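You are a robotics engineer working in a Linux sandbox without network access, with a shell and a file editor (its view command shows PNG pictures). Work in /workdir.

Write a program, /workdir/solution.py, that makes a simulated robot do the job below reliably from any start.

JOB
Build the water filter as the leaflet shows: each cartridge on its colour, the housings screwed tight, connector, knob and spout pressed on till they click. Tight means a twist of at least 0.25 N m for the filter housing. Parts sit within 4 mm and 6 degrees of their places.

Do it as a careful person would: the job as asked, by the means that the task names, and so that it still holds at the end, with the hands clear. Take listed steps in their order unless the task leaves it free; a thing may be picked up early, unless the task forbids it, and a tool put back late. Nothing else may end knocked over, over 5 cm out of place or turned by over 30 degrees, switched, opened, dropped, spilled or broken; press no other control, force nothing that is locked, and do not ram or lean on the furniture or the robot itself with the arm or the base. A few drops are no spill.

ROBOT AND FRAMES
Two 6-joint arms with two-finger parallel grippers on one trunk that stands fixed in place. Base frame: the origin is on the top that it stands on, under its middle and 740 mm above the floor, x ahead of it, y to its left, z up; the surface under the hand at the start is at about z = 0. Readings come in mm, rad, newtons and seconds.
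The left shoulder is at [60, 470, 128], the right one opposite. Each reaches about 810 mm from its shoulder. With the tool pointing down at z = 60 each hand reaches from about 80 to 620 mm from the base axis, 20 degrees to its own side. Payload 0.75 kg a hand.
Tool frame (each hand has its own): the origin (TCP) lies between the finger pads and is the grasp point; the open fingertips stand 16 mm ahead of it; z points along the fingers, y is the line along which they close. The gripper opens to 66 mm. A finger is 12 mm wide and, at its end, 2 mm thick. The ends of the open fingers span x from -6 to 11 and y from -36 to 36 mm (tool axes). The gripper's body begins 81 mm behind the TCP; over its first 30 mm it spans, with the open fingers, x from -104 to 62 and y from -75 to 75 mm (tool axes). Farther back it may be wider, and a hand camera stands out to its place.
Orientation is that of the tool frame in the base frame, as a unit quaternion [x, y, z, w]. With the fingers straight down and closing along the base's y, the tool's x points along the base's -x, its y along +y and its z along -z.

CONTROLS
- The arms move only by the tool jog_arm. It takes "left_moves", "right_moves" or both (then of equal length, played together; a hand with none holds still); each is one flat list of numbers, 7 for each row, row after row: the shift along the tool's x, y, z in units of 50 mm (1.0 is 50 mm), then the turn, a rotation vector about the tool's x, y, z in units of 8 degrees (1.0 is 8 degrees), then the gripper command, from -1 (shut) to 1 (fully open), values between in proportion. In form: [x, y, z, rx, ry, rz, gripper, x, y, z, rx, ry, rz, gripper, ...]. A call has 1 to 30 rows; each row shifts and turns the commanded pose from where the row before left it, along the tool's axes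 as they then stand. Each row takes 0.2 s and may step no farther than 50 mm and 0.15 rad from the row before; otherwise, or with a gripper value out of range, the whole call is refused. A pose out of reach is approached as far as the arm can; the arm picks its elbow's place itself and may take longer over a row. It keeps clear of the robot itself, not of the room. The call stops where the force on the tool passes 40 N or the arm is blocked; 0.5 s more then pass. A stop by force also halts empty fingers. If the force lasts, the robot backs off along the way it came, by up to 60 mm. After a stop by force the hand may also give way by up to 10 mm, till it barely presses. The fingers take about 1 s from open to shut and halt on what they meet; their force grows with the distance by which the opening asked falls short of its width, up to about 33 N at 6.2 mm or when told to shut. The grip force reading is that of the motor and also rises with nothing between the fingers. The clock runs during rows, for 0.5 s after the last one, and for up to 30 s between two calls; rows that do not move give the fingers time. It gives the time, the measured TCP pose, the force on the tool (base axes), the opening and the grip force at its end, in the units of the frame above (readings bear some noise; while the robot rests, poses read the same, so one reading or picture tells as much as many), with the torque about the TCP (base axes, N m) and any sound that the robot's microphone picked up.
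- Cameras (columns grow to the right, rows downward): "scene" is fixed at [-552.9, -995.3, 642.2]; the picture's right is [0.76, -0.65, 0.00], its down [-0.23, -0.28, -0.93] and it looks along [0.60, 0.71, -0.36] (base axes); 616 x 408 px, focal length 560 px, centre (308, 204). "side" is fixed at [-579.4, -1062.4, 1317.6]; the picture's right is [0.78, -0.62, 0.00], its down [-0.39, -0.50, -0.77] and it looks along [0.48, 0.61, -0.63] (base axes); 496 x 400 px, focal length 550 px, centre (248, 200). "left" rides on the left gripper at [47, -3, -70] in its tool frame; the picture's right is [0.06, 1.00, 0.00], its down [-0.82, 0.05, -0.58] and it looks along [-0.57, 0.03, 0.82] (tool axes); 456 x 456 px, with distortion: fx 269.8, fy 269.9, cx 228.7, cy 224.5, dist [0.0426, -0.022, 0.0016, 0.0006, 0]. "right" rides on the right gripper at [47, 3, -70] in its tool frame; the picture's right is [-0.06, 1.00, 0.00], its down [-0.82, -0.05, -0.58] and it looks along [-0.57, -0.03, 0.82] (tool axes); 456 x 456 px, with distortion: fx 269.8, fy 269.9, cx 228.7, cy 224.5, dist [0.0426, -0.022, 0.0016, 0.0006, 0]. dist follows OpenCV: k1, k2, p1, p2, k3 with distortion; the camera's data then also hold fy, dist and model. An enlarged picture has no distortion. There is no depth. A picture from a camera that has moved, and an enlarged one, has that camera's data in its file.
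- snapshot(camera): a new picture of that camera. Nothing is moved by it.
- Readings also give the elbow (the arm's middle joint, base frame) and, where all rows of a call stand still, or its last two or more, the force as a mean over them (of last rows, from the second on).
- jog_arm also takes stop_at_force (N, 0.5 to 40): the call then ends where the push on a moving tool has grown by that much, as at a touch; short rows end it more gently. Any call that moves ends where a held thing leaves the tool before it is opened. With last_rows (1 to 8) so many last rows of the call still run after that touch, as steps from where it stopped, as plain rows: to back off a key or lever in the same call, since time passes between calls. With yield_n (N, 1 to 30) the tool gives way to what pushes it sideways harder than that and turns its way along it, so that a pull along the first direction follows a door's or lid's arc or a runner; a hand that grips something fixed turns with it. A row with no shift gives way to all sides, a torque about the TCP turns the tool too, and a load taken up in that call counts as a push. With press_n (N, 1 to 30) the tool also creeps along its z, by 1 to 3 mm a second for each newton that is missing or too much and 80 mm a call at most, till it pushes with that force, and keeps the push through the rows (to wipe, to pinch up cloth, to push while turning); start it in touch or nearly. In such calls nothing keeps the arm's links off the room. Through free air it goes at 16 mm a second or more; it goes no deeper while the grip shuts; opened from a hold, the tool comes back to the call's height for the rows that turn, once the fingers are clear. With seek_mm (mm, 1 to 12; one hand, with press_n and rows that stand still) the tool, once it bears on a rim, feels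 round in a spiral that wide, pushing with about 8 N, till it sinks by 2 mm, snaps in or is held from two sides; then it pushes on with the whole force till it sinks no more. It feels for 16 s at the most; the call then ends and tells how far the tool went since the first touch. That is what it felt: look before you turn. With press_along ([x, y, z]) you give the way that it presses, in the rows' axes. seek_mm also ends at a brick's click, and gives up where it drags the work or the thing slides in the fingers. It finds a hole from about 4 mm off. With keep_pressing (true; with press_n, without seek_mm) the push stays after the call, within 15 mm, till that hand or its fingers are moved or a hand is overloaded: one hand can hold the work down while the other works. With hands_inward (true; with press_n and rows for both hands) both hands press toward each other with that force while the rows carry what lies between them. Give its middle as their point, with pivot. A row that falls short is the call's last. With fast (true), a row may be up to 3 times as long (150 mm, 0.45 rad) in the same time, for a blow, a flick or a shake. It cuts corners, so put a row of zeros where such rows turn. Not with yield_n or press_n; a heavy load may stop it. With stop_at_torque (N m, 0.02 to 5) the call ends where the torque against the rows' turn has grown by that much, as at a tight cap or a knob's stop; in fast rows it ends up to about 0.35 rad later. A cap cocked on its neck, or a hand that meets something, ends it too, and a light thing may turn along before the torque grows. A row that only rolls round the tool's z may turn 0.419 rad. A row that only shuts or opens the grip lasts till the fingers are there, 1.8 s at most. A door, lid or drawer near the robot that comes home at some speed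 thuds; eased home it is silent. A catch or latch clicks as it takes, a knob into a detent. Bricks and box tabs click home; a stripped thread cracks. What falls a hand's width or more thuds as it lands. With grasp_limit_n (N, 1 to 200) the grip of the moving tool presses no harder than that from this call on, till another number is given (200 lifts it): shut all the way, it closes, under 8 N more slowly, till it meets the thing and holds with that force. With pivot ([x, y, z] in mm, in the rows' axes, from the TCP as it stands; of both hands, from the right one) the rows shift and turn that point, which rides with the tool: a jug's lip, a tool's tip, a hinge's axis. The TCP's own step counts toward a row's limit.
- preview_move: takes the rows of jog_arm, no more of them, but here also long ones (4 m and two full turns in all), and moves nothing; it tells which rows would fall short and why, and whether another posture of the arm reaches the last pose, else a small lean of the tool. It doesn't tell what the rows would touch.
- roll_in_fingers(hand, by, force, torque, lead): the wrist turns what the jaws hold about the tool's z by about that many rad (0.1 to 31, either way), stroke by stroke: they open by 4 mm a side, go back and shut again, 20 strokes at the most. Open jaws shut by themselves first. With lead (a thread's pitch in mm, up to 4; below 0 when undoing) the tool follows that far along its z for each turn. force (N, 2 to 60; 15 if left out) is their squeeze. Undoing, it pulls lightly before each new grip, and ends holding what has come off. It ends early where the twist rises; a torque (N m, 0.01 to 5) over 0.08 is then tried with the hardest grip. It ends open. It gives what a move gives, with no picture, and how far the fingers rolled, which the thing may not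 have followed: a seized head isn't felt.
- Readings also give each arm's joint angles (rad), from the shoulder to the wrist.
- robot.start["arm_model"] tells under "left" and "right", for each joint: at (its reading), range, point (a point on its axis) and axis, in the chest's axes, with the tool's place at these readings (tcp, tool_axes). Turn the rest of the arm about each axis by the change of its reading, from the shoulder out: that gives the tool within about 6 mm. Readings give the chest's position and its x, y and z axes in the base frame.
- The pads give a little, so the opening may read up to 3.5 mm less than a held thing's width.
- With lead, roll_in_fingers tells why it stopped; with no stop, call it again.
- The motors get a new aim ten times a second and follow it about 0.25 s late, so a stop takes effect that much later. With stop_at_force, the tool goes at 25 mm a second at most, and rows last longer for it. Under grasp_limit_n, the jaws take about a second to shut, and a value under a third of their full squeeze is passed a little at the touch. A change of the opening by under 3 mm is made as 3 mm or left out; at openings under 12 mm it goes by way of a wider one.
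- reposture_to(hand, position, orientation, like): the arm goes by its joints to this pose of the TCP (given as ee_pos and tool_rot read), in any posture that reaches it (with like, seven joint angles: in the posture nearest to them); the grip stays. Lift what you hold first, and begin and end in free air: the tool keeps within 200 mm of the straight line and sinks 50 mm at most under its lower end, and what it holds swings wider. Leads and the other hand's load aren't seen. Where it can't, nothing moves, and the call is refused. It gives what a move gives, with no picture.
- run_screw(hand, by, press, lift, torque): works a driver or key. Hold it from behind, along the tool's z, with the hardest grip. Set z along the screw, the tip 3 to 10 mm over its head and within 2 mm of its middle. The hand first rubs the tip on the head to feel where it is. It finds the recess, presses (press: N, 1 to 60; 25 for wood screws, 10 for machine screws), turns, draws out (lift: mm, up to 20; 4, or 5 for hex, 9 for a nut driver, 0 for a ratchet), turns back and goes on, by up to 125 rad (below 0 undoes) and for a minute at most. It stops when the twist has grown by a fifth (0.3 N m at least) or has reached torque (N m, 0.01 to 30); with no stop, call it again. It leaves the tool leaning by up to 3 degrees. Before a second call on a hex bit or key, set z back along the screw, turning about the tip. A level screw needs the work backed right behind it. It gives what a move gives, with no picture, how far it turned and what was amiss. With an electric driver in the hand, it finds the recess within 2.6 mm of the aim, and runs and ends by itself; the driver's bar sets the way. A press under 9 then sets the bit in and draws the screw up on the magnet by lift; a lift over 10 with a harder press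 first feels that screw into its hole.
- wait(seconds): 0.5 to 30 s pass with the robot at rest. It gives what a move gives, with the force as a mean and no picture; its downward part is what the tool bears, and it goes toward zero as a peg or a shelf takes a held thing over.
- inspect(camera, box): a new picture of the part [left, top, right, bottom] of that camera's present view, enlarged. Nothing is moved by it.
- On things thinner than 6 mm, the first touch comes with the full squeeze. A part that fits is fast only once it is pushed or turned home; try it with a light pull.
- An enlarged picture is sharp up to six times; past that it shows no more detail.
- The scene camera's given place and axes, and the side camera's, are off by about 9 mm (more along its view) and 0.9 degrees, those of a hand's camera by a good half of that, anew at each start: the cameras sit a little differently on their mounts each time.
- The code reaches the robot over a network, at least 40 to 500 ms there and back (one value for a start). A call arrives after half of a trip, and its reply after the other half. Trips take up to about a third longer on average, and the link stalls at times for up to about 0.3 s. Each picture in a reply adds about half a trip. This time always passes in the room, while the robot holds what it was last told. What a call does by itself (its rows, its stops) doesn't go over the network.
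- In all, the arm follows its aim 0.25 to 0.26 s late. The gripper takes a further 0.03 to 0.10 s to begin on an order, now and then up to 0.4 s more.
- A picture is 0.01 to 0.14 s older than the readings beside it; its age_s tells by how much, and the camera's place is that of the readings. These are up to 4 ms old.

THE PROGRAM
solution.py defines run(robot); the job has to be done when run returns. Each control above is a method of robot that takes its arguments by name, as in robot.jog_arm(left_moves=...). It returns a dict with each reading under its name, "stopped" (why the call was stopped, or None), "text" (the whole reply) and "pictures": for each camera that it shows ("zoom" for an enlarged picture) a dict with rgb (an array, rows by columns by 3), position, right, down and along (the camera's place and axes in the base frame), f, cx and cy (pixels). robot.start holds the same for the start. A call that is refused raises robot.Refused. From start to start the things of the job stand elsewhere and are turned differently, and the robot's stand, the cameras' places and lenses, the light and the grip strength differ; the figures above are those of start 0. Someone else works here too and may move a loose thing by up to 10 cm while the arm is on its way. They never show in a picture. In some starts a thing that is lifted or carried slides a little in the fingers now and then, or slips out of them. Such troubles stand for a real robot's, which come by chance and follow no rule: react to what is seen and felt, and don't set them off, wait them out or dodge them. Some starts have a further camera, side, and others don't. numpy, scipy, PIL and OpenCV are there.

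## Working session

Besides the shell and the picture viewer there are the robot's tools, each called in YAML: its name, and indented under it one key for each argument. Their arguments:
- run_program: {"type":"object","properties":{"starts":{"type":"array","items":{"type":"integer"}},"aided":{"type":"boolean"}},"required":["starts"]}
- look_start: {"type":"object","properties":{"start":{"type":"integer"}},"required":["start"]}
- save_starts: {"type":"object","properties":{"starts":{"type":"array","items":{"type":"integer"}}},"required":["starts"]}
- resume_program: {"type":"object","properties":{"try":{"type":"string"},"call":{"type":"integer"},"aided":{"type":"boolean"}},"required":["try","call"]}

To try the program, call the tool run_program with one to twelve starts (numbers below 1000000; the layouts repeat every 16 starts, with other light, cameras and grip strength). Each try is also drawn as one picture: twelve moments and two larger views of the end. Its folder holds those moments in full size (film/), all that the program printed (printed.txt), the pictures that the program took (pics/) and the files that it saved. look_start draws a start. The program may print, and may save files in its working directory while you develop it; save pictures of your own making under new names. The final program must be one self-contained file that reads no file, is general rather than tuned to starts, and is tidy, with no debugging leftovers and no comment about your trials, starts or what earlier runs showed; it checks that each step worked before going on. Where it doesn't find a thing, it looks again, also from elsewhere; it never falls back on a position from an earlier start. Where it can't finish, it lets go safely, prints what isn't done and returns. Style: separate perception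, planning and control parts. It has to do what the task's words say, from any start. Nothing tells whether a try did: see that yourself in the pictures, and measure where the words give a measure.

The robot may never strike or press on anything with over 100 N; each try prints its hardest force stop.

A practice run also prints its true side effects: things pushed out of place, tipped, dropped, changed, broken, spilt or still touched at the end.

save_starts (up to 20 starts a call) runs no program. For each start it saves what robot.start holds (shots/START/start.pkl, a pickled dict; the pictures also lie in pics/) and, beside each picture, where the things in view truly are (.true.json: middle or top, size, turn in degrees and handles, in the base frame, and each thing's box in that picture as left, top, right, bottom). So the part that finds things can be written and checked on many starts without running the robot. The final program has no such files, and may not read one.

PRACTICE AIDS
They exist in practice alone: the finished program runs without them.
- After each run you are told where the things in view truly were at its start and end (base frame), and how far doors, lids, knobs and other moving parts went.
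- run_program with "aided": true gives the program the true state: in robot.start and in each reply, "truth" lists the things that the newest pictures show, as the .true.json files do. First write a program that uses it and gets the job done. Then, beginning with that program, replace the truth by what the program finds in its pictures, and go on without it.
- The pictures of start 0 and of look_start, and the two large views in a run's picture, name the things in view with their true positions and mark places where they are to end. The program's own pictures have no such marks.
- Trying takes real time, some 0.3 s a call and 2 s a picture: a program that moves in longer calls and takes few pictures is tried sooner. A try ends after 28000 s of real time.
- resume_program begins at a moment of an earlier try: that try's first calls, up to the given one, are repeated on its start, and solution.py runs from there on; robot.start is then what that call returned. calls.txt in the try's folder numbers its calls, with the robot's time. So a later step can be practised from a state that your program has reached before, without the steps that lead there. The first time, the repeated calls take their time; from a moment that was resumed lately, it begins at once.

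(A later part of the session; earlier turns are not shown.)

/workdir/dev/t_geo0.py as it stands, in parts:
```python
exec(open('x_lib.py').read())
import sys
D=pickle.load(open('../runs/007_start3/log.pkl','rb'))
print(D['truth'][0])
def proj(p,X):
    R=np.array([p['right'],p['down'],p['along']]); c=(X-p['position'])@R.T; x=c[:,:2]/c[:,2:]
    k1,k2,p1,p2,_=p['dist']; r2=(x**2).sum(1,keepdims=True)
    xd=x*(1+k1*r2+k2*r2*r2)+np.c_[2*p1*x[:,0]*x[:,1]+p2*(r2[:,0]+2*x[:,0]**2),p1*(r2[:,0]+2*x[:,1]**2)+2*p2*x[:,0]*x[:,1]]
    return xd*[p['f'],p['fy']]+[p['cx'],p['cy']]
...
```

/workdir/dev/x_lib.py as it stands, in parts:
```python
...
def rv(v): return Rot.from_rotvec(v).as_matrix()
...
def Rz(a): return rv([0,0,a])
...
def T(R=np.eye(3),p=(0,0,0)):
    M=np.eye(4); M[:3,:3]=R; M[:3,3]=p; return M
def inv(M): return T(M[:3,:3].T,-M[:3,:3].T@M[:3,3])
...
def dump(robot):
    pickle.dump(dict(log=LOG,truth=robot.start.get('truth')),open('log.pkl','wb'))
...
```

View /tmp/m.png

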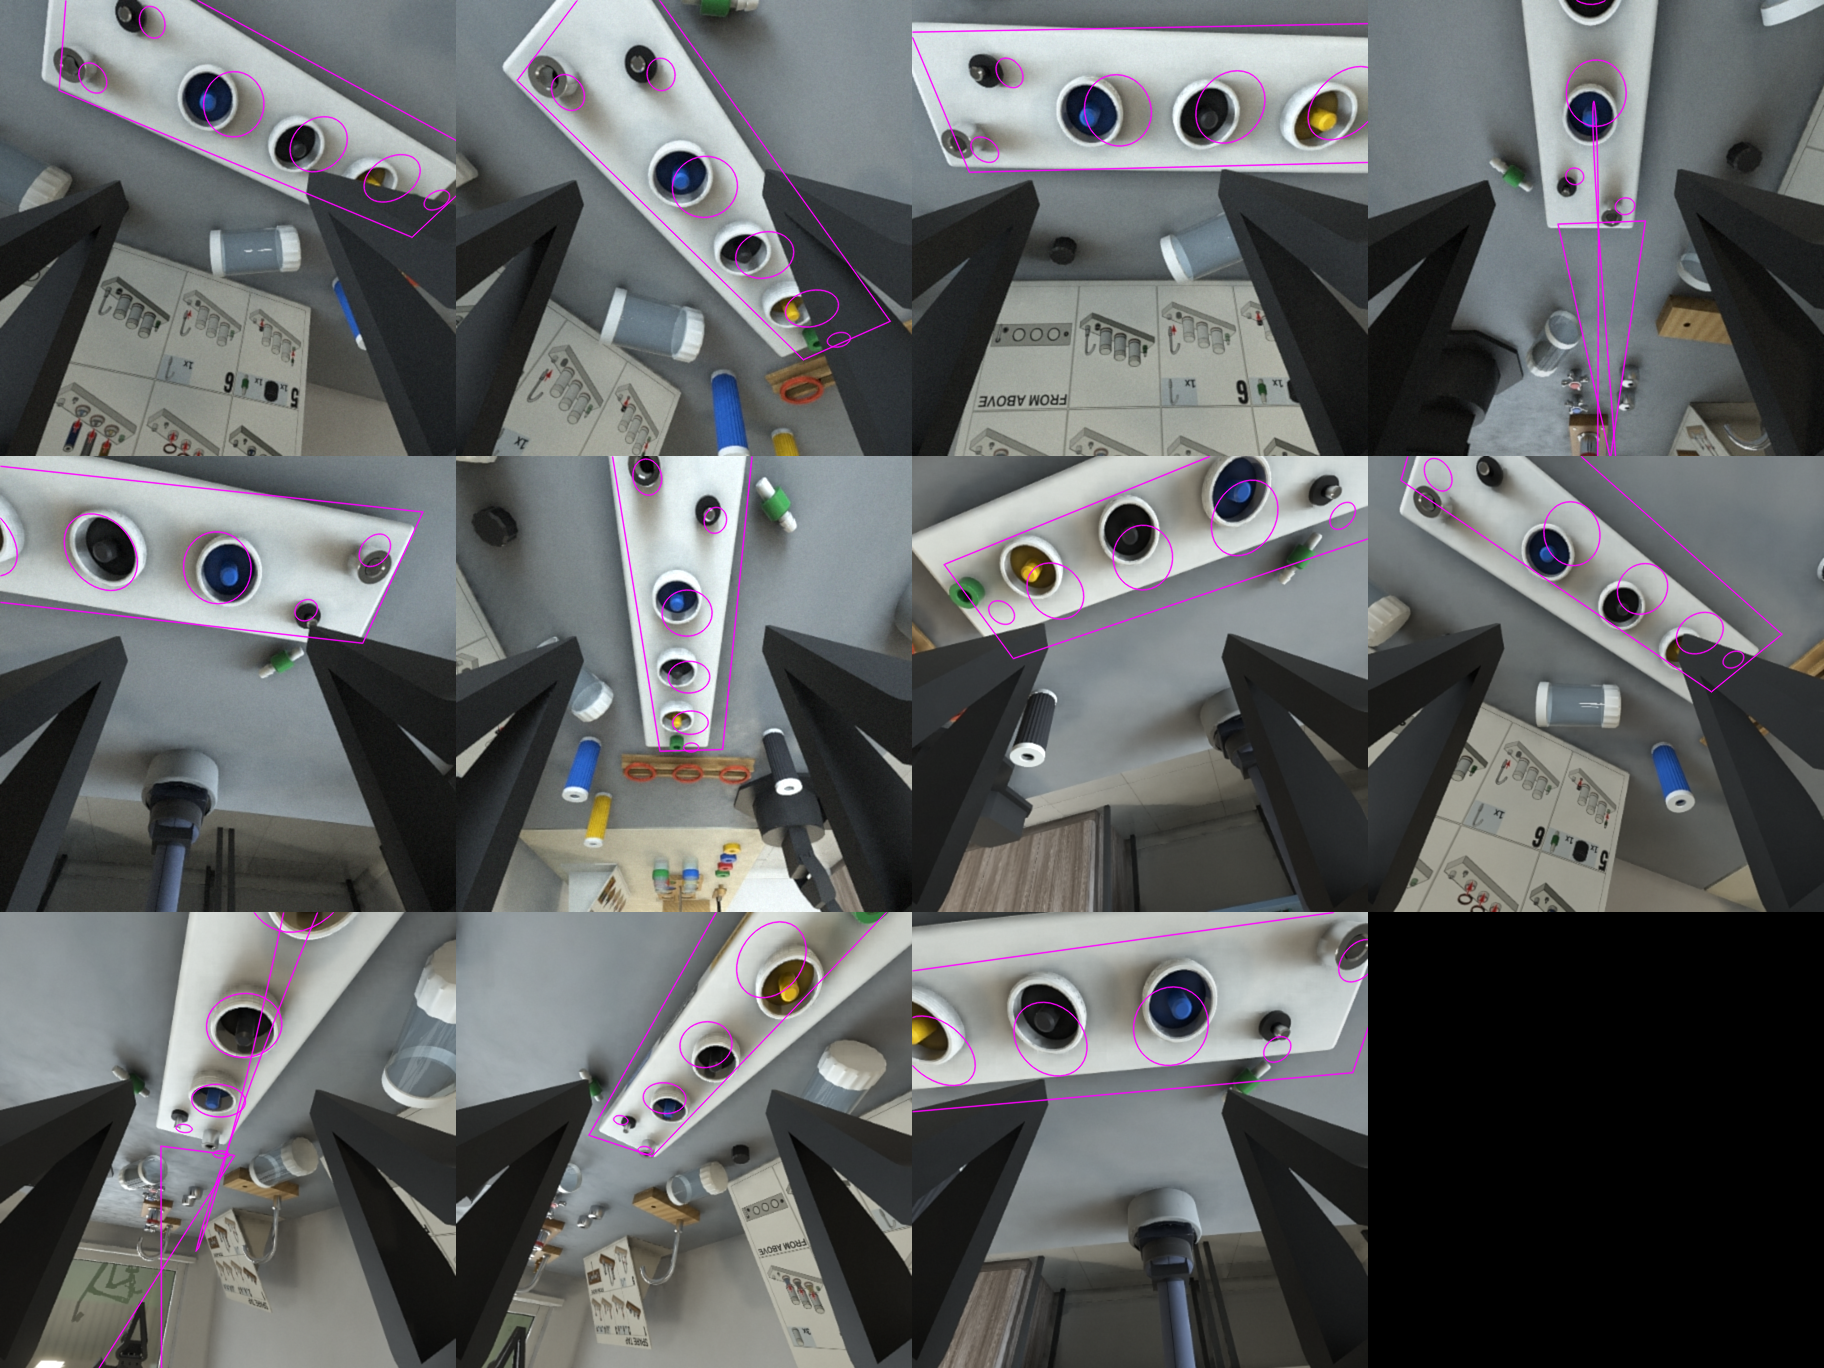

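```bash
cd /workdir/dev && cat > x_fit.py <<'E'
from scipy import ndimage
WHITE=(200,200,200); TABLE=(105,105,105); BLACK=(25,25,25); GREEN=(45,125,55); YELLOW=(190,145,15); BLUE=(25,70,170); RED=(170,55,35); WOOD=(150,110,60); CHROME=(np.nan,)*3
def unit(v): return v/np.maximum(np.linalg.norm(v,axis=-1,keepdims=True),1e-12)
def apply(M,X): return np.asarray(X,float)@M[:3,:3].T+M[:3,3]
def tube(r,z0,z1,colour,hole=0.,at=(0,0),rims=True):
    return dict(frame=T(p=[at[0],at[1],(z0+z1)/2]),half=np.array([r,r,(z1-z0)/2]),r=r,hole=hole,colour=colour,rims=rims)
def block(lo,hi,colour):
    lo,hi=np.array(lo,float),np.array(hi,float)
    return dict(frame=T(p=(lo+hi)/2),half=(hi-lo)/2,r=1e4,hole=0.,colour=colour,rims=True)
def placed(solids,M): return [dict(s,frame=M@s['frame']) for s in solids]
def cast(solids,o,d):
    F=np.array([s['frame'] for s in solids]); half=np.array([s['half'] for s in solids])[:,None]
    r=np.array([[s['r'],s['hole']] for s in solids])
    ol=np.einsum('mj,mjk->mk',o-F[:,:3,3],F[:,:3,:3])[:,None]; dl=d@F[:,:3,:3]
    dl=np.where(np.abs(dl)<1e-9,1e-9,dl)
    mid=-ol/dl; w=half/np.abs(dl)
    t0=(mid-w).max(2); t1=(mid+w).min(2)
    a=dl[...,0]**2+dl[...,1]**2; m=-(ol[...,0]*dl[...,0]+ol[...,1]*dl[...,1])/a
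    gap=(ol[...,0]**2+ol[...,1]**2)/a-m*m
    wo=r[:,:1]**2/a-gap; wi=r[:,1:]**2/a-gap
    so=np.sqrt(np.maximum(wo,0)); si=np.sqrt(np.maximum(wi,0))
    t0=np.maximum(t0,m-so); t1=np.minimum(t1,m+so)
    t0=np.where(np.abs(t0-m)<si,m+si,t0)
    t0=np.where((t0<t1)&(t0>0),t0,np.inf)
    k=t0.argmin(0); t=t0[k,np.arange(len(d))]
    return t,np.where(np.isfinite(t),k,-1)
class View:
    def __init__(s,p,pose=None):
        s.pose=T(np.c_[p['right'],p['down'],p['along']],p['position']) if pose is None else pose
        u,_,vt=np.linalg.svd(s.pose[:3,:3]); s.pose[:3,:3]=u@vt
        s.f=np.array([p['f'],p.get('fy',p['f'])]); s.c=np.array([p['cx'],p['cy']])-.5; s.dist=np.array(p.get('dist',np.zeros(5)))
        s.rgb=p['rgb']; s.img=cv2.GaussianBlur(p['rgb'].astype(np.float32),(0,0),.7); s.size=np.array(s.rgb.shape[1::-1])
    def pix(s,C):
        x=C[...,:2]/np.maximum(C[...,2:],1e-3); x=np.clip(x,-1.3,1.3)
        k1,k2,p1,p2,_=s.dist; r2=(x**2).sum(-1,keepdims=True); xy=x[...,:1]*x[...,1:]
        xd=x*(1+k1*r2+k2*r2*r2)+2*xy*[p1,p2]+(r2+2*x*x)*[p2,p1]
        return xd*s.f+s.c
    def inside(s,uv,m=2): return ((uv>=m)&(uv<=s.size-1-m)).all(-1)
    def sample(s,uv,img=None):
        u=uv.reshape(-1,uv.shape[-2],2).astype(np.float32)
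        return cv2.remap(s.img if img is None else img,u[...,0],u[...,1],cv2.INTER_LINEAR,borderMode=cv2.BORDER_REPLICATE).reshape(uv.shape[:-1]+(-1,))
def outline(s,step):
    """edge points and tangents, camera frame"""
    F=s['frame']; o=-F[:3,3]@F[:3,:3]; h=s['half']; P=[];D=[]
    def line(a,b):
        n=max(1,int(np.linalg.norm(b-a)/step)); k=(np.arange(n)[:,None]+.5)/n
        P.append(a+(b-a)*k); D.append(np.tile(unit(b-a),(n,1)))
    if s['r']>1e3:
        for ax in range(3):
            for i,j in((1,1),(1,-1),(-1,1),(-1,-1)):
                line(h*np.roll([-1,i,j],ax),h*np.roll([1,i,j],ax))
    else:
        for r in (s['r'],s['hole']):
            if r and s['rims']:
                n=max(8,int(2*np.pi*r/step)); a=np.arange(n)*2*np.pi/n
                for z in(-h[2],h[2]):
                    P.append(np.c_[r*np.cos(a),r*np.sin(a),np.full(n,z)]); D.append(np.c_[-np.sin(a),np.cos(a),0*a])
        d=np.hypot(o[0],o[1])
        if d>s['r']:
            for sg in(1,-1):
                a=np.arctan2(o[1],o[0])+sg*np.arccos(s['r']/d); c=np.array([s['r']*np.cos(a),s['r']*np.sin(a),0])
                line(c-[0,0,h[2]],c+[0,0,h[2]])
    if not P: return np.zeros((0,3)),np.zeros((0,3))
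    return apply(F,np.vstack(P)),np.vstack(D)@F[:3,:3].T
def edges(view,solids,others,spacing=5.):
    """solids, others in camera frame"""
    o=np.zeros(3); P=[];D=[];K=[]
    for k,s in enumerate(solids):
        p,d=outline(s,spacing*max(np.linalg.norm(s['frame'][:3,3]),40)/view.f[0]); P.append(p);D.append(d);K.append(np.full(len(p),k))
    P=np.vstack(P);D=np.vstack(D);K=np.concatenate(K)
    ok=(P[:,2]>20)&view.inside(view.pix(P),3); P,D,K=P[ok],D[ok],K[ok]
    if len(P)==0: return None
    dist=np.linalg.norm(P,axis=1); side=unit(np.cross(P,D))*(dist/view.f[0])[:,None]
    al=solids+others; col=np.array([s['colour'] for s in al]+[TABLE],float)
    t,k=cast(al,o,unit(np.vstack([P,P+1.3*side,P-1.3*side]))); t=t.reshape(3,-1);k=k.reshape(3,-1)
    con=col[k[1]]-col[k[2]]
    ok=(t[0]>dist-.6)&((k[1]==K)|(k[2]==K))&(k[1]!=k[2])&~(np.linalg.norm(con,axis=1)<30)
    P,D,K,side,con=P[ok],D[ok],K[ok],side[ok],con[ok]
    uv=view.pix(P); tg=unit(view.pix(P+.1*D)-uv); n=np.c_[-tg[:,1],tg[:,0]]
    n*=np.sign(((view.pix(P+side)-uv)*n).sum(1))[:,None]
    return dict(P=P,uv=uv,n=n,con=con,K=K)
def profile(view,E,reach):
    o=np.arange(-reach-1,reach+1.01,.5)
    c=view.sample(E['uv'][:,None]+o[:,None]*E['n'][:,None]); g=c[:,4:]-c[:,:-4]
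    free=np.isnan(E['con'][:,0])
    r=np.where(free[:,None],np.linalg.norm(g,axis=2),np.einsum('nkc,nc->nk',g,unit(np.nan_to_num(E['con']))))
    return o[2:-2],r
def match(view,E,reach):
    o,r=profile(view,E,reach)
    peak=np.zeros_like(r,bool); peak[:,1:-1]=(r[:,1:-1]>=r[:,:-2])&(r[:,1:-1]>r[:,2:])
    sc=np.where(peak,np.sqrt(np.maximum(r,0))*np.exp(-.5*(o/reach)**2),0); j=np.clip(sc.argmax(1),1,len(o)-2); i=np.arange(len(r))
    a,b,c=r[i,j-1],r[i,j],r[i,j+1]
    off=o[j]+.25*np.clip((a-c)/np.minimum(a-2*b+c,-1e-6),-1,1)
    return off,np.where(sc[i,j]>0,np.clip((b-5)/20,0,1),0)
def jac(view,E,centre):
    P=E['P']; J=np.stack([((view.pix(P+.01*e)-E['uv'])*E['n']).sum(1)/.01 for e in np.eye(3)],1)
    return np.c_[J,np.cross(P-centre,J)]
def fit(view,solids,M,others=(),reaches=(12,8,5,3,2,2)):
    for reach in reaches:
        E=edges(view,placed(solids,M),list(others))
        if E is None or len(E['P'])<20: return None
        off,w=match(view,E,reach); c=M[:3,3]; J=jac(view,E,c); x=np.zeros(6)
        for sc in(reach,reach/2,reach/3,reach/4):
            W=w/(1+((off-J@x)/sc)**2)**2
            H=(J.T*W)@J+np.diag([1/25]*3+[1/.1**2]*3)*reach; x=np.linalg.solve(H,(J.T*W)@off)
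        R=rv(x[3:]); M=T(R@M[:3,:3],c+x[:3])
    res=off-J@x
    return dict(M=M,E=E,off=off,res=res,w=w,J=J,W=W,score=np.mean(w*(np.abs(res)<1)),H=H)
def coarse(view,solids,M,others=(),span=50):
    best=(-1,None)
    g=[cv2.GaussianBlur(view.img,(0,0),2.)]; gx=cv2.Sobel(g[0],-1,1,0)/8; gy=cv2.Sobel(g[0],-1,0,1)/8
    nrm=np.sqrt((gx**2+gy**2).sum(2,keepdims=True))+4; G=np.dstack([gx/nrm,gy/nrm])
    E=edges(view,placed(solids,M),list(others),9)
    if E is None or len(E['P'])<20: return M
    ok=~np.isnan(E['con'][:,0]); P=E['P'][ok]; cn=unit(E['con'][ok]); V=np.c_[cn*E['n'][ok,:1],cn*E['n'][ok,1:]]
    a=np.arange(-span,span+1,3)/270
    Rs=Rot.from_rotvec([[i,j,k] for i in a for j in a for k in(-.08,-.04,0,.04,.08)]).as_matrix()
    uv=view.pix(np.einsum('rij,nj->rni',Rs,P)); ins=view.inside(uv); u=np.clip(np.round(uv).astype(int),0,455)
    sc=((G[u[...,1],u[...,0]]*V).sum(2)*ins).sum(1)
    return T(Rs[sc.argmax()])@M
def draw(view,f,scale=1):
    im=cv2.resize(view.rgb,None,fx=scale,fy=scale,interpolation=cv2.INTER_CUBIC)
    if f:
        for u,r,w in zip(f['E']['uv'],f['res'],f['w']):
            cv2.circle(im,tuple(np.int32(((u+.5)*scale-.5)*16)),14,(0,255,0) if abs(r)<1 and w>.3 else (255,0,255),-1,cv2.LINE_AA,4)
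    return im
def grid(ims,n,name='/tmp/m.png'):
    ims=list(ims); ims+=[0*ims[0]]*(-len(ims)%n)
    cv2.imwrite(name,np.vstack([np.hstack(ims[i:i+n]) for i in range(0,len(ims),n)])[...,::-1])
E
cat > t_geo1.py <<'E'
exec(open('x_lib.py').read()); exec(open('x_fit.py').read())
G=dict(slab=30,ex=190,ey=50,x0=-100,dx=80,cr=24,ch=19.5,cz=46,pr=6,pz=58,gx=-160,gr=11,gh=5,gz=46,sx=165,sy=25,sr=10,sh=5,sz=48,kx=135,ky=-25,kr=9,kz=36)
def base(G):
    g=type('G',(),G)
    S=[block([-g.ex,-g.ey,0],[g.ex,g.ey,g.slab],WHITE)]
    for i,c in enumerate((YELLOW,BLACK,BLUE)):
        at=(g.x0+i*g.dx,0)
        S+=[tube(g.cr,g.slab,g.cz-.5,WHITE,g.ch+.01,at),tube(g.cr-1,g.cz-.5,g.cz,WHITE,g.ch,at),tube(g.ch+.2,g.slab,g.cz-.5,tuple(np.array(c)*.3+40),g.ch-.001,at,False),tube(g.ch,g.slab,g.slab+.5,tuple(np.array(c)*.3+40),0,at,False),tube(g.pr,g.slab,g.pz,c,0,at)]
    S+=[tube(g.gr,g.slab,g.gz,GREEN,g.gh,(g.gx,0)),tube(g.gh+.1,g.slab,g.gz-.5,BLACK,0,(g.gx,0),False),tube(g.sr,g.slab,g.sz,(110,110,110),g.sh,(g.sx,g.sy)),tube(g.kr,g.slab,g.kz,BLACK,0,(g.kx,g.ky)),tube(3.5,g.kz,g.kz+14,CHROME,0,(g.kx,g.ky))]
    return S
FM=np.zeros((456,456),np.uint8)
cv2.fillPoly(FM,[np.array([[0,190],[135,155],[150,200],[40,456],[0,456]]),np.array([[456,200],[300,160],[295,205],[410,456],[456,456]])],1)
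_e=edges
def edges(view,*a,**k):
    E=_e(view,*a,**k)
    if E is None: return E
    ok=FM[E['uv'][:,1].astype(int),E['uv'][:,0].astype(int)]==0
    return {k:v[ok] for k,v in E.items()}
if __name__=='__main__':
  V=[]
  for run in('007_start3','007_start19','007_start6'):
    D=pickle.load(open(f'../runs/{run}/log.pkl','rb')); b=D['truth'][0]; B=T(Rz(np.radians(b['yaw'])),b['centre'][:2]+[0])
    for l in D['log']:
        v=View(l['pic']); M=coarse(v,base(G),inv(v.pose)@B); f=fit(v,base(G),M)
        V.append((run,l,v,B,f))
  print(np.array([f['score'] if f else 0 for *_,f in V]))
  pickle.dump([(r,l,B,f and f['M']) for r,l,v,B,f in V],open('/tmp/V.pkl','wb'))
  grid([draw(v,f) for r,l,v,B,f in V[::11]],4)
E
time python3 t_geo1.py
```

```text
[0.605 0.533 0.53  0.513 0.525 0.561 0.518 0.616 0.548 0.536 0.52  0.555 0.686 0.56  0.441 0.659 0.537 0.485 0.59  0.488 0.607 0.448 0.67  0.569 0.517 0.441 0.578 0.521 0.633 0.527 0.456 0.485 0.584
 0.505 0.609 0.469 0.513 0.628 0.499 0.57  0.478 0.484 0.46  0.522 0.595 0.495 0.52  0.519 0.509 0.528 0.502 0.488 0.41  0.509 0.414 0.616 0.685 0.478 0.478 0.597 0.493 0.505 0.55  0.442 0.528 0.486
 0.632 0.485 0.486 0.436 0.593 0.505 0.568 0.483 0.422 0.447 0.598 0.438 0.527 0.47  0.427 0.537 0.449 0.505 0.358 0.564 0.458 0.531 0.538 0.575 0.576 0.523 0.48  0.46  0.588 0.413 0.453 0.551 0.441
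 0.507 0.607 0.459 0.557 0.496 0.534 0.467 0.56  0.525 0.52  0.469 0.421 0.532 0.573 0.571 0.635 0.456 0.546 0.488 0.425 0.545 0.544 0.482 0.531 0.483 0.631 0.532 0.574 0.647 0.62  0.485 0.629 0.564]
real	0m37.161s
user	0m34.934s
sys	0m2.277s
```

View /tmp/m.png

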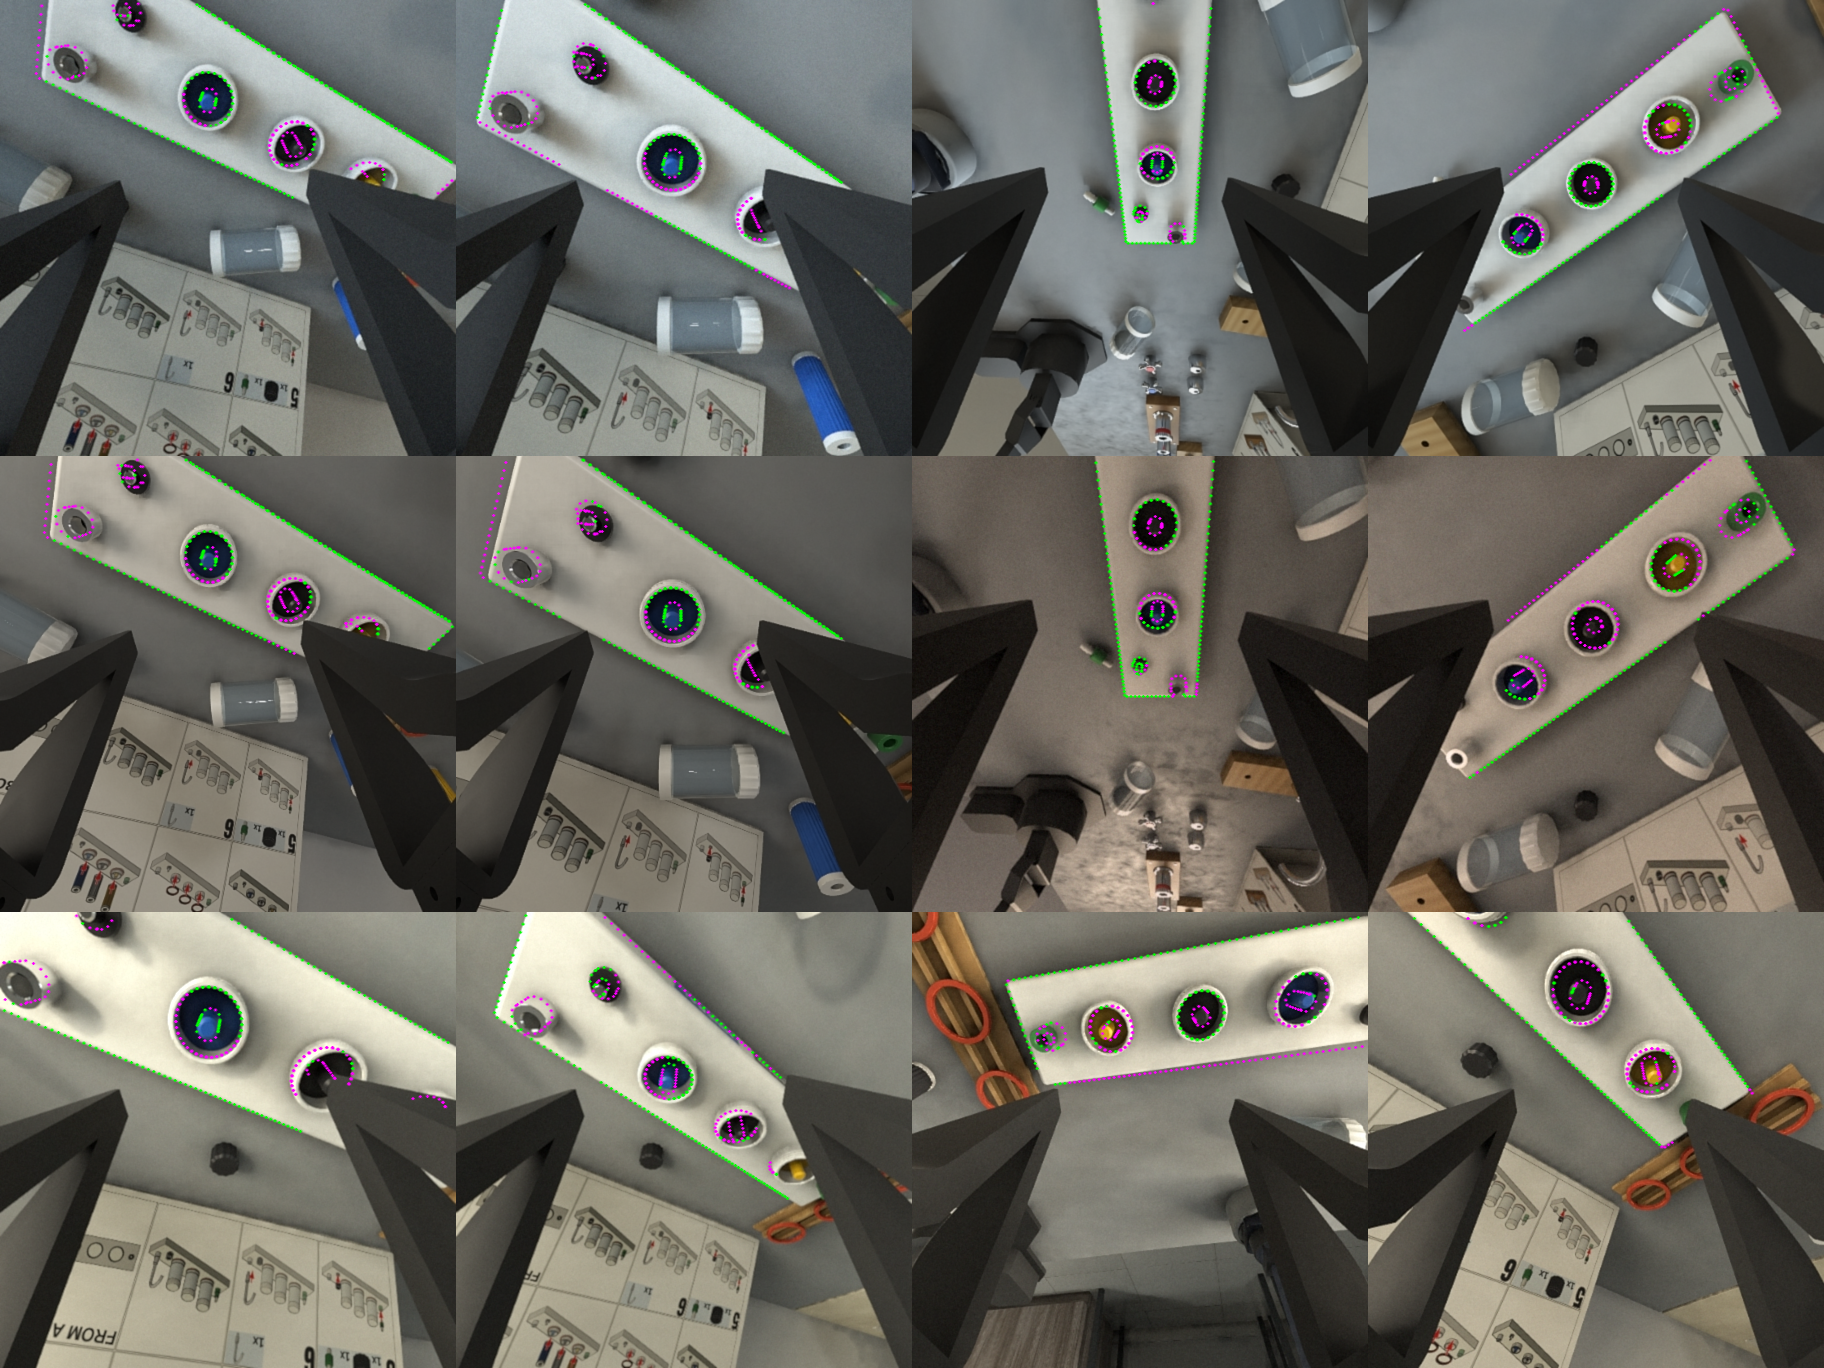

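```bash
cd /workdir/dev && python3 - <<'E'
s=open('x_fit.py').read()
s=s.replace("P+1.3*side,P-1.3*side","P+.2*side,P-.2*side").replace("ok=(t[0]>dist-.6)&((k[1]==K)|(k[2]==K))&","ok=(t[0]>dist-.3)&(np.abs(np.minimum(t[1],t[2])-dist)<8)&((k[1]==K)|(k[2]==K))&")
s=s.replace("s.rgb=p['rgb']; s.img=cv2.GaussianBlur(p['rgb'].astype(np.float32),(0,0),.7)","s.rgb=p['rgb']; s.img=cv2.GaussianBlur(p['rgb'].astype(np.float32),(0,0),.7); s.img*=np.float32(190/np.percentile(s.img.mean(2),95))")
s+='''
def rod(r,a,b,colour,rims=False):
    a,b=np.array(a,float),np.array(b,float); z=unit(b-a); x=unit(np.cross(z,[.31,.57,.76]))
    return dict(frame=T(np.c_[x,np.cross(z,x),z],(a+b)/2),half=np.array([r,r,np.linalg.norm(b-a)/2]),r=r,hole=0.,colour=colour,rims=rims)
def dshape(S,S2,E,M):
    P=np.zeros_like(E['P'])
    for k in np.unique(E['K']):
        i=E['K']==k; a,b=S[k],S2[k]; l=apply(inv(M@a['frame']),E['P'][i])
        if a['r']>1e3: l=l*b['half']/a['half']
        else:
            rho=np.hypot(l[:,0],l[:,1]); sc=np.where(np.abs(rho-a['r'])<=np.abs(rho-a['hole']),b['r']/a['r'],b['hole']/max(a['hole'],1e-9))
            l=l*np.c_[sc,sc,np.full(len(l),b['half'][2]/a['half'][2])]
        P[i]=apply(M@b['frame'],l)
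    return P
def bundle(model,G,views,Ms,fixed=(),rounds=(4,3,2,2),others=None,intr=False):
    G=dict(G); keys=[k for k in G if k not in fixed]
    for reach in rounds:
        S=model(G); S2=[model({**G,k:G[k]+.01}) for k in keys]; n=len(keys); A=np.eye(n)*1.; b=np.zeros(n); sc=[]; fs=[]
        for i,v in enumerate(views):
            f=fit(v,S,Ms[i],others[i] if others else (),(reach,reach)); fs.append(f)
            if f is None: continue
            sc.append(f['score']); E=f['E']; Mo=f['M0']; Ms[i]=f['M']
            Jg=np.stack([((v.pix(dshape(S,s2,E,Mo))-E['uv'])*E['n']).sum(1)/.01 for s2 in S2],1)
            W=f['w']/(1+(f['res']/(reach/2))**2)**2; J=f['J']; Hi=np.linalg.inv((J.T*W)@J+1e-3*np.eye(6)); X=(J.T*W)@Jg
            A+=(Jg.T*W)@Jg-X.T@Hi@X; b+=(Jg.T*W)@f['res']-X.T@Hi@((J.T*W)@f['res'])
        d=np.linalg.solve(A,b)
        for k,x in zip(keys,d): G[k]+=x
        print(round(np.mean(sc),3),{k:round(float(v),2) for k,v in G.items()})
    return G,Ms,fs
'''
s=s.replace("R=rv(x[3:]); M=T","M0=M; R=rv(x[3:]); M=T").replace("return dict(M=M,E=E","return dict(M=M,M0=M0,E=E")
open('x_fit.py','w').write(s)
E
cat > t_geo2.py <<'E'
__name__='x'; exec(open('t_geo1.py').read())
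G=dict(slab=30,ex=190,ey=50,rr=4,rb=4,x0=-100,dx=80,cr=23.5,ch=19.5,cz=46,fz=30.5,pr=6,pz=57,gx=-163,gr=11,gh=6,gz=46,sx=165,sy=25,sr=10,sh=5.5,sz=48,kx=135,ky=-25,kr=9,kz=36,mr=3.5,mz=50)
def base(G):
    g=type('G',(),G); S=[]
    for z,r in((g.slab-g.rr,g.rr),(g.rb,g.rb)):
        x,y=g.ex-r,g.ey-r; c=[(-x,-y,z),(x,-y,z),(x,y,z),(-x,y,z)]
        S+=[rod(r,c[i],c[i-1],WHITE) for i in range(4)]
    S+=[dict(block([-g.ex+1.5,-g.ey+1.5,2],[g.ex-1.5,g.ey-1.5,g.slab-2],WHITE)),block([-g.ex+4,-g.ey+4,2],[g.ex-4,g.ey-4,g.slab],WHITE)]
    for i,c in enumerate((YELLOW,BLACK,BLUE)):
        at=(g.x0+i*g.dx,0); dk=tuple(np.array(c)*.3+40)
        S+=[tube(g.cr,g.slab,g.cz,WHITE,g.ch,at),tube(g.ch+.1,g.slab,g.cz-.02,dk,g.ch-.01,at,False),tube(g.ch,g.slab,g.slab+.5,dk,0,at,False),tube(g.pr,g.slab,g.pz,c,0,at)]
    S+=[tube(g.gr,g.slab,g.gz,GREEN,0,(g.gx,0)),tube(g.gh,g.slab,g.gz+.01,BLACK,0,(g.gx,0)),tube(g.sr,g.slab,g.sz,CHROME,0,(g.sx,g.sy)),tube(g.sh,g.slab,g.sz+.01,CHROME,0,(g.sx,g.sy)),tube(g.kr,g.slab,g.kz,BLACK,0,(g.kx,g.ky)),tube(g.mr,g.kz,g.mz,CHROME,0,(g.kx,g.ky))]
    return S
V=pickle.load(open('/tmp/V.pkl','rb'))
views=[View(l['pic']) for r,l,B,M in V]; Ms=[M for *_,M in V]
G,Ms,fs=bundle(base,G,views,Ms,fixed=('ex','fz'),rounds=(5,4,3,2,2,2))
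pickle.dump([(r,l,B,f['M'],f['H']) for (r,l,B,_),f in zip(V,fs)],open('/tmp/V2.pkl','wb'))
grid([draw(views[i],fs[i],2)[:500] for i in (1,40,90,121)],2)
E
time python3 t_geo2.py
```

```text
0.598 {'slab': 30.18, 'ex': 190.0, 'ey': 50.16, 'rr': 4.92, 'rb': 5.35, 'x0': -101.13, 'dx': 81.25, 'cr': 23.61, 'ch': 19.66, 'cz': 46.22, 'fz': 30.5, 'pr': 5.89, 'pz': 56.16, 'gx': -164.24, 'gr': 10.8, 'gh': 5.65, 'gz': 45.74, 'sx': 165.25, 'sy': 24.8, 'sr': 9.74, 'sh': 5.63, 'sz': 47.97, 'kx': 135.08, 'ky': -24.65, 'kr': 9.21, 'kz': 36.71, 'mr': 3.46, 'mz': 50.02}
0.648 {'slab': 30.49, 'ex': 190.0, 'ey': 50.18, 'rr': 5.65, 'rb': 5.87, 'x0': -102.21, 'dx': 82.39, 'cr': 23.7, 'ch': 19.65, 'cz': 46.66, 'fz': 30.5, 'pr': 5.86, 'pz': 55.26, 'gx': -165.26, 'gr': 10.77, 'gh': 5.38, 'gz': 45.76, 'sx': 165.55, 'sy': 24.6, 'sr': 9.56, 'sh': 5.72, 'sz': 48.14, 'kx': 135.16, 'ky': -24.34, 'kr': 9.4, 'kz': 37.02, 'mr': 3.44, 'mz': 50.4}
0.697 {'slab': 30.98, 'ex': 190.0, 'ey': 50.12, 'rr': 5.93, 'rb': 6.06, 'x0': -103.14, 'dx': 83.4, 'cr': 24.01, 'ch': 19.65, 'cz': 47.21, 'fz': 30.5, 'pr': 5.88, 'pz': 54.23, 'gx': -165.93, 'gr': 10.8, 'gh': 5.28, 'gz': 46.15, 'sx': 165.92, 'sy': 24.45, 'sr': 9.45, 'sh': 5.84, 'sz': 48.57, 'kx': 135.34, 'ky': -24.19, 'kr': 9.56, 'kz': 37.04, 'mr': 3.36, 'mz': 50.8}
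0.746 {'slab': 31.48, 'ex': 190.0, 'ey': 50.02, 'rr': 5.92, 'rb': 5.87, 'x0': -103.88, 'dx': 84.18, 'cr': 24.29, 'ch': 19.65, 'cz': 47.55, 'fz': 30.5, 'pr': 5.91, 'pz': 53.59, 'gx': -166.37, 'gr': 10.81, 'gh': 5.24, 'gz': 46.49, 'sx': 166.23, 'sy': 24.35, 'sr': 9.41, 'sh': 5.94, 'sz': 49.01, 'kx': 135.47, 'ky': -24.12, 'kr': 9.64, 'kz': 36.98, 'mr': 3.33, 'mz': 50.96}
0.824 {'slab': 31.86, 'ex': 190.0, 'ey': 49.94, 'rr': 5.98, 'rb': 5.6, 'x0': -104.35, 'dx': 84.67, 'cr': 24.46, 'ch': 19.64, 'cz': 47.89, 'fz': 30.5, 'pr': 5.96, 'pz': 53.5, 'gx': -166.57, 'gr': 10.82, 'gh': 5.26, 'gz': 46.78, 'sx': 166.42, 'sy': 24.28, 'sr': 9.37, 'sh': 6.04, 'sz': 49.4, 'kx': 135.4, 'ky': -24.05, 'kr': 9.72, 'kz': 36.91, 'mr': 3.35, 'mz': 50.96}
0.845 {'slab': 32.08, 'ex': 190.0, 'ey': 49.93, 'rr': 6.04, 'rb': 5.66, 'x0': -104.5, 'dx': 84.8, 'cr': 24.6, 'ch': 19.63, 'cz': 48.12, 'fz': 30.5, 'pr': 5.97, 'pz': 53.62, 'gx': -166.62, 'gr': 10.84, 'gh': 5.27, 'gz': 46.99, 'sx': 166.44, 'sy': 24.26, 'sr': 9.34, 'sh': 6.16, 'sz': 49.64, 'kx': 135.16, 'ky': -24.01, 'kr': 9.82, 'kz': 36.91, 'mr': 3.43, 'mz': 50.96}
real	0m49.830s
user	0m41.024s
sys	0m8.934s
```

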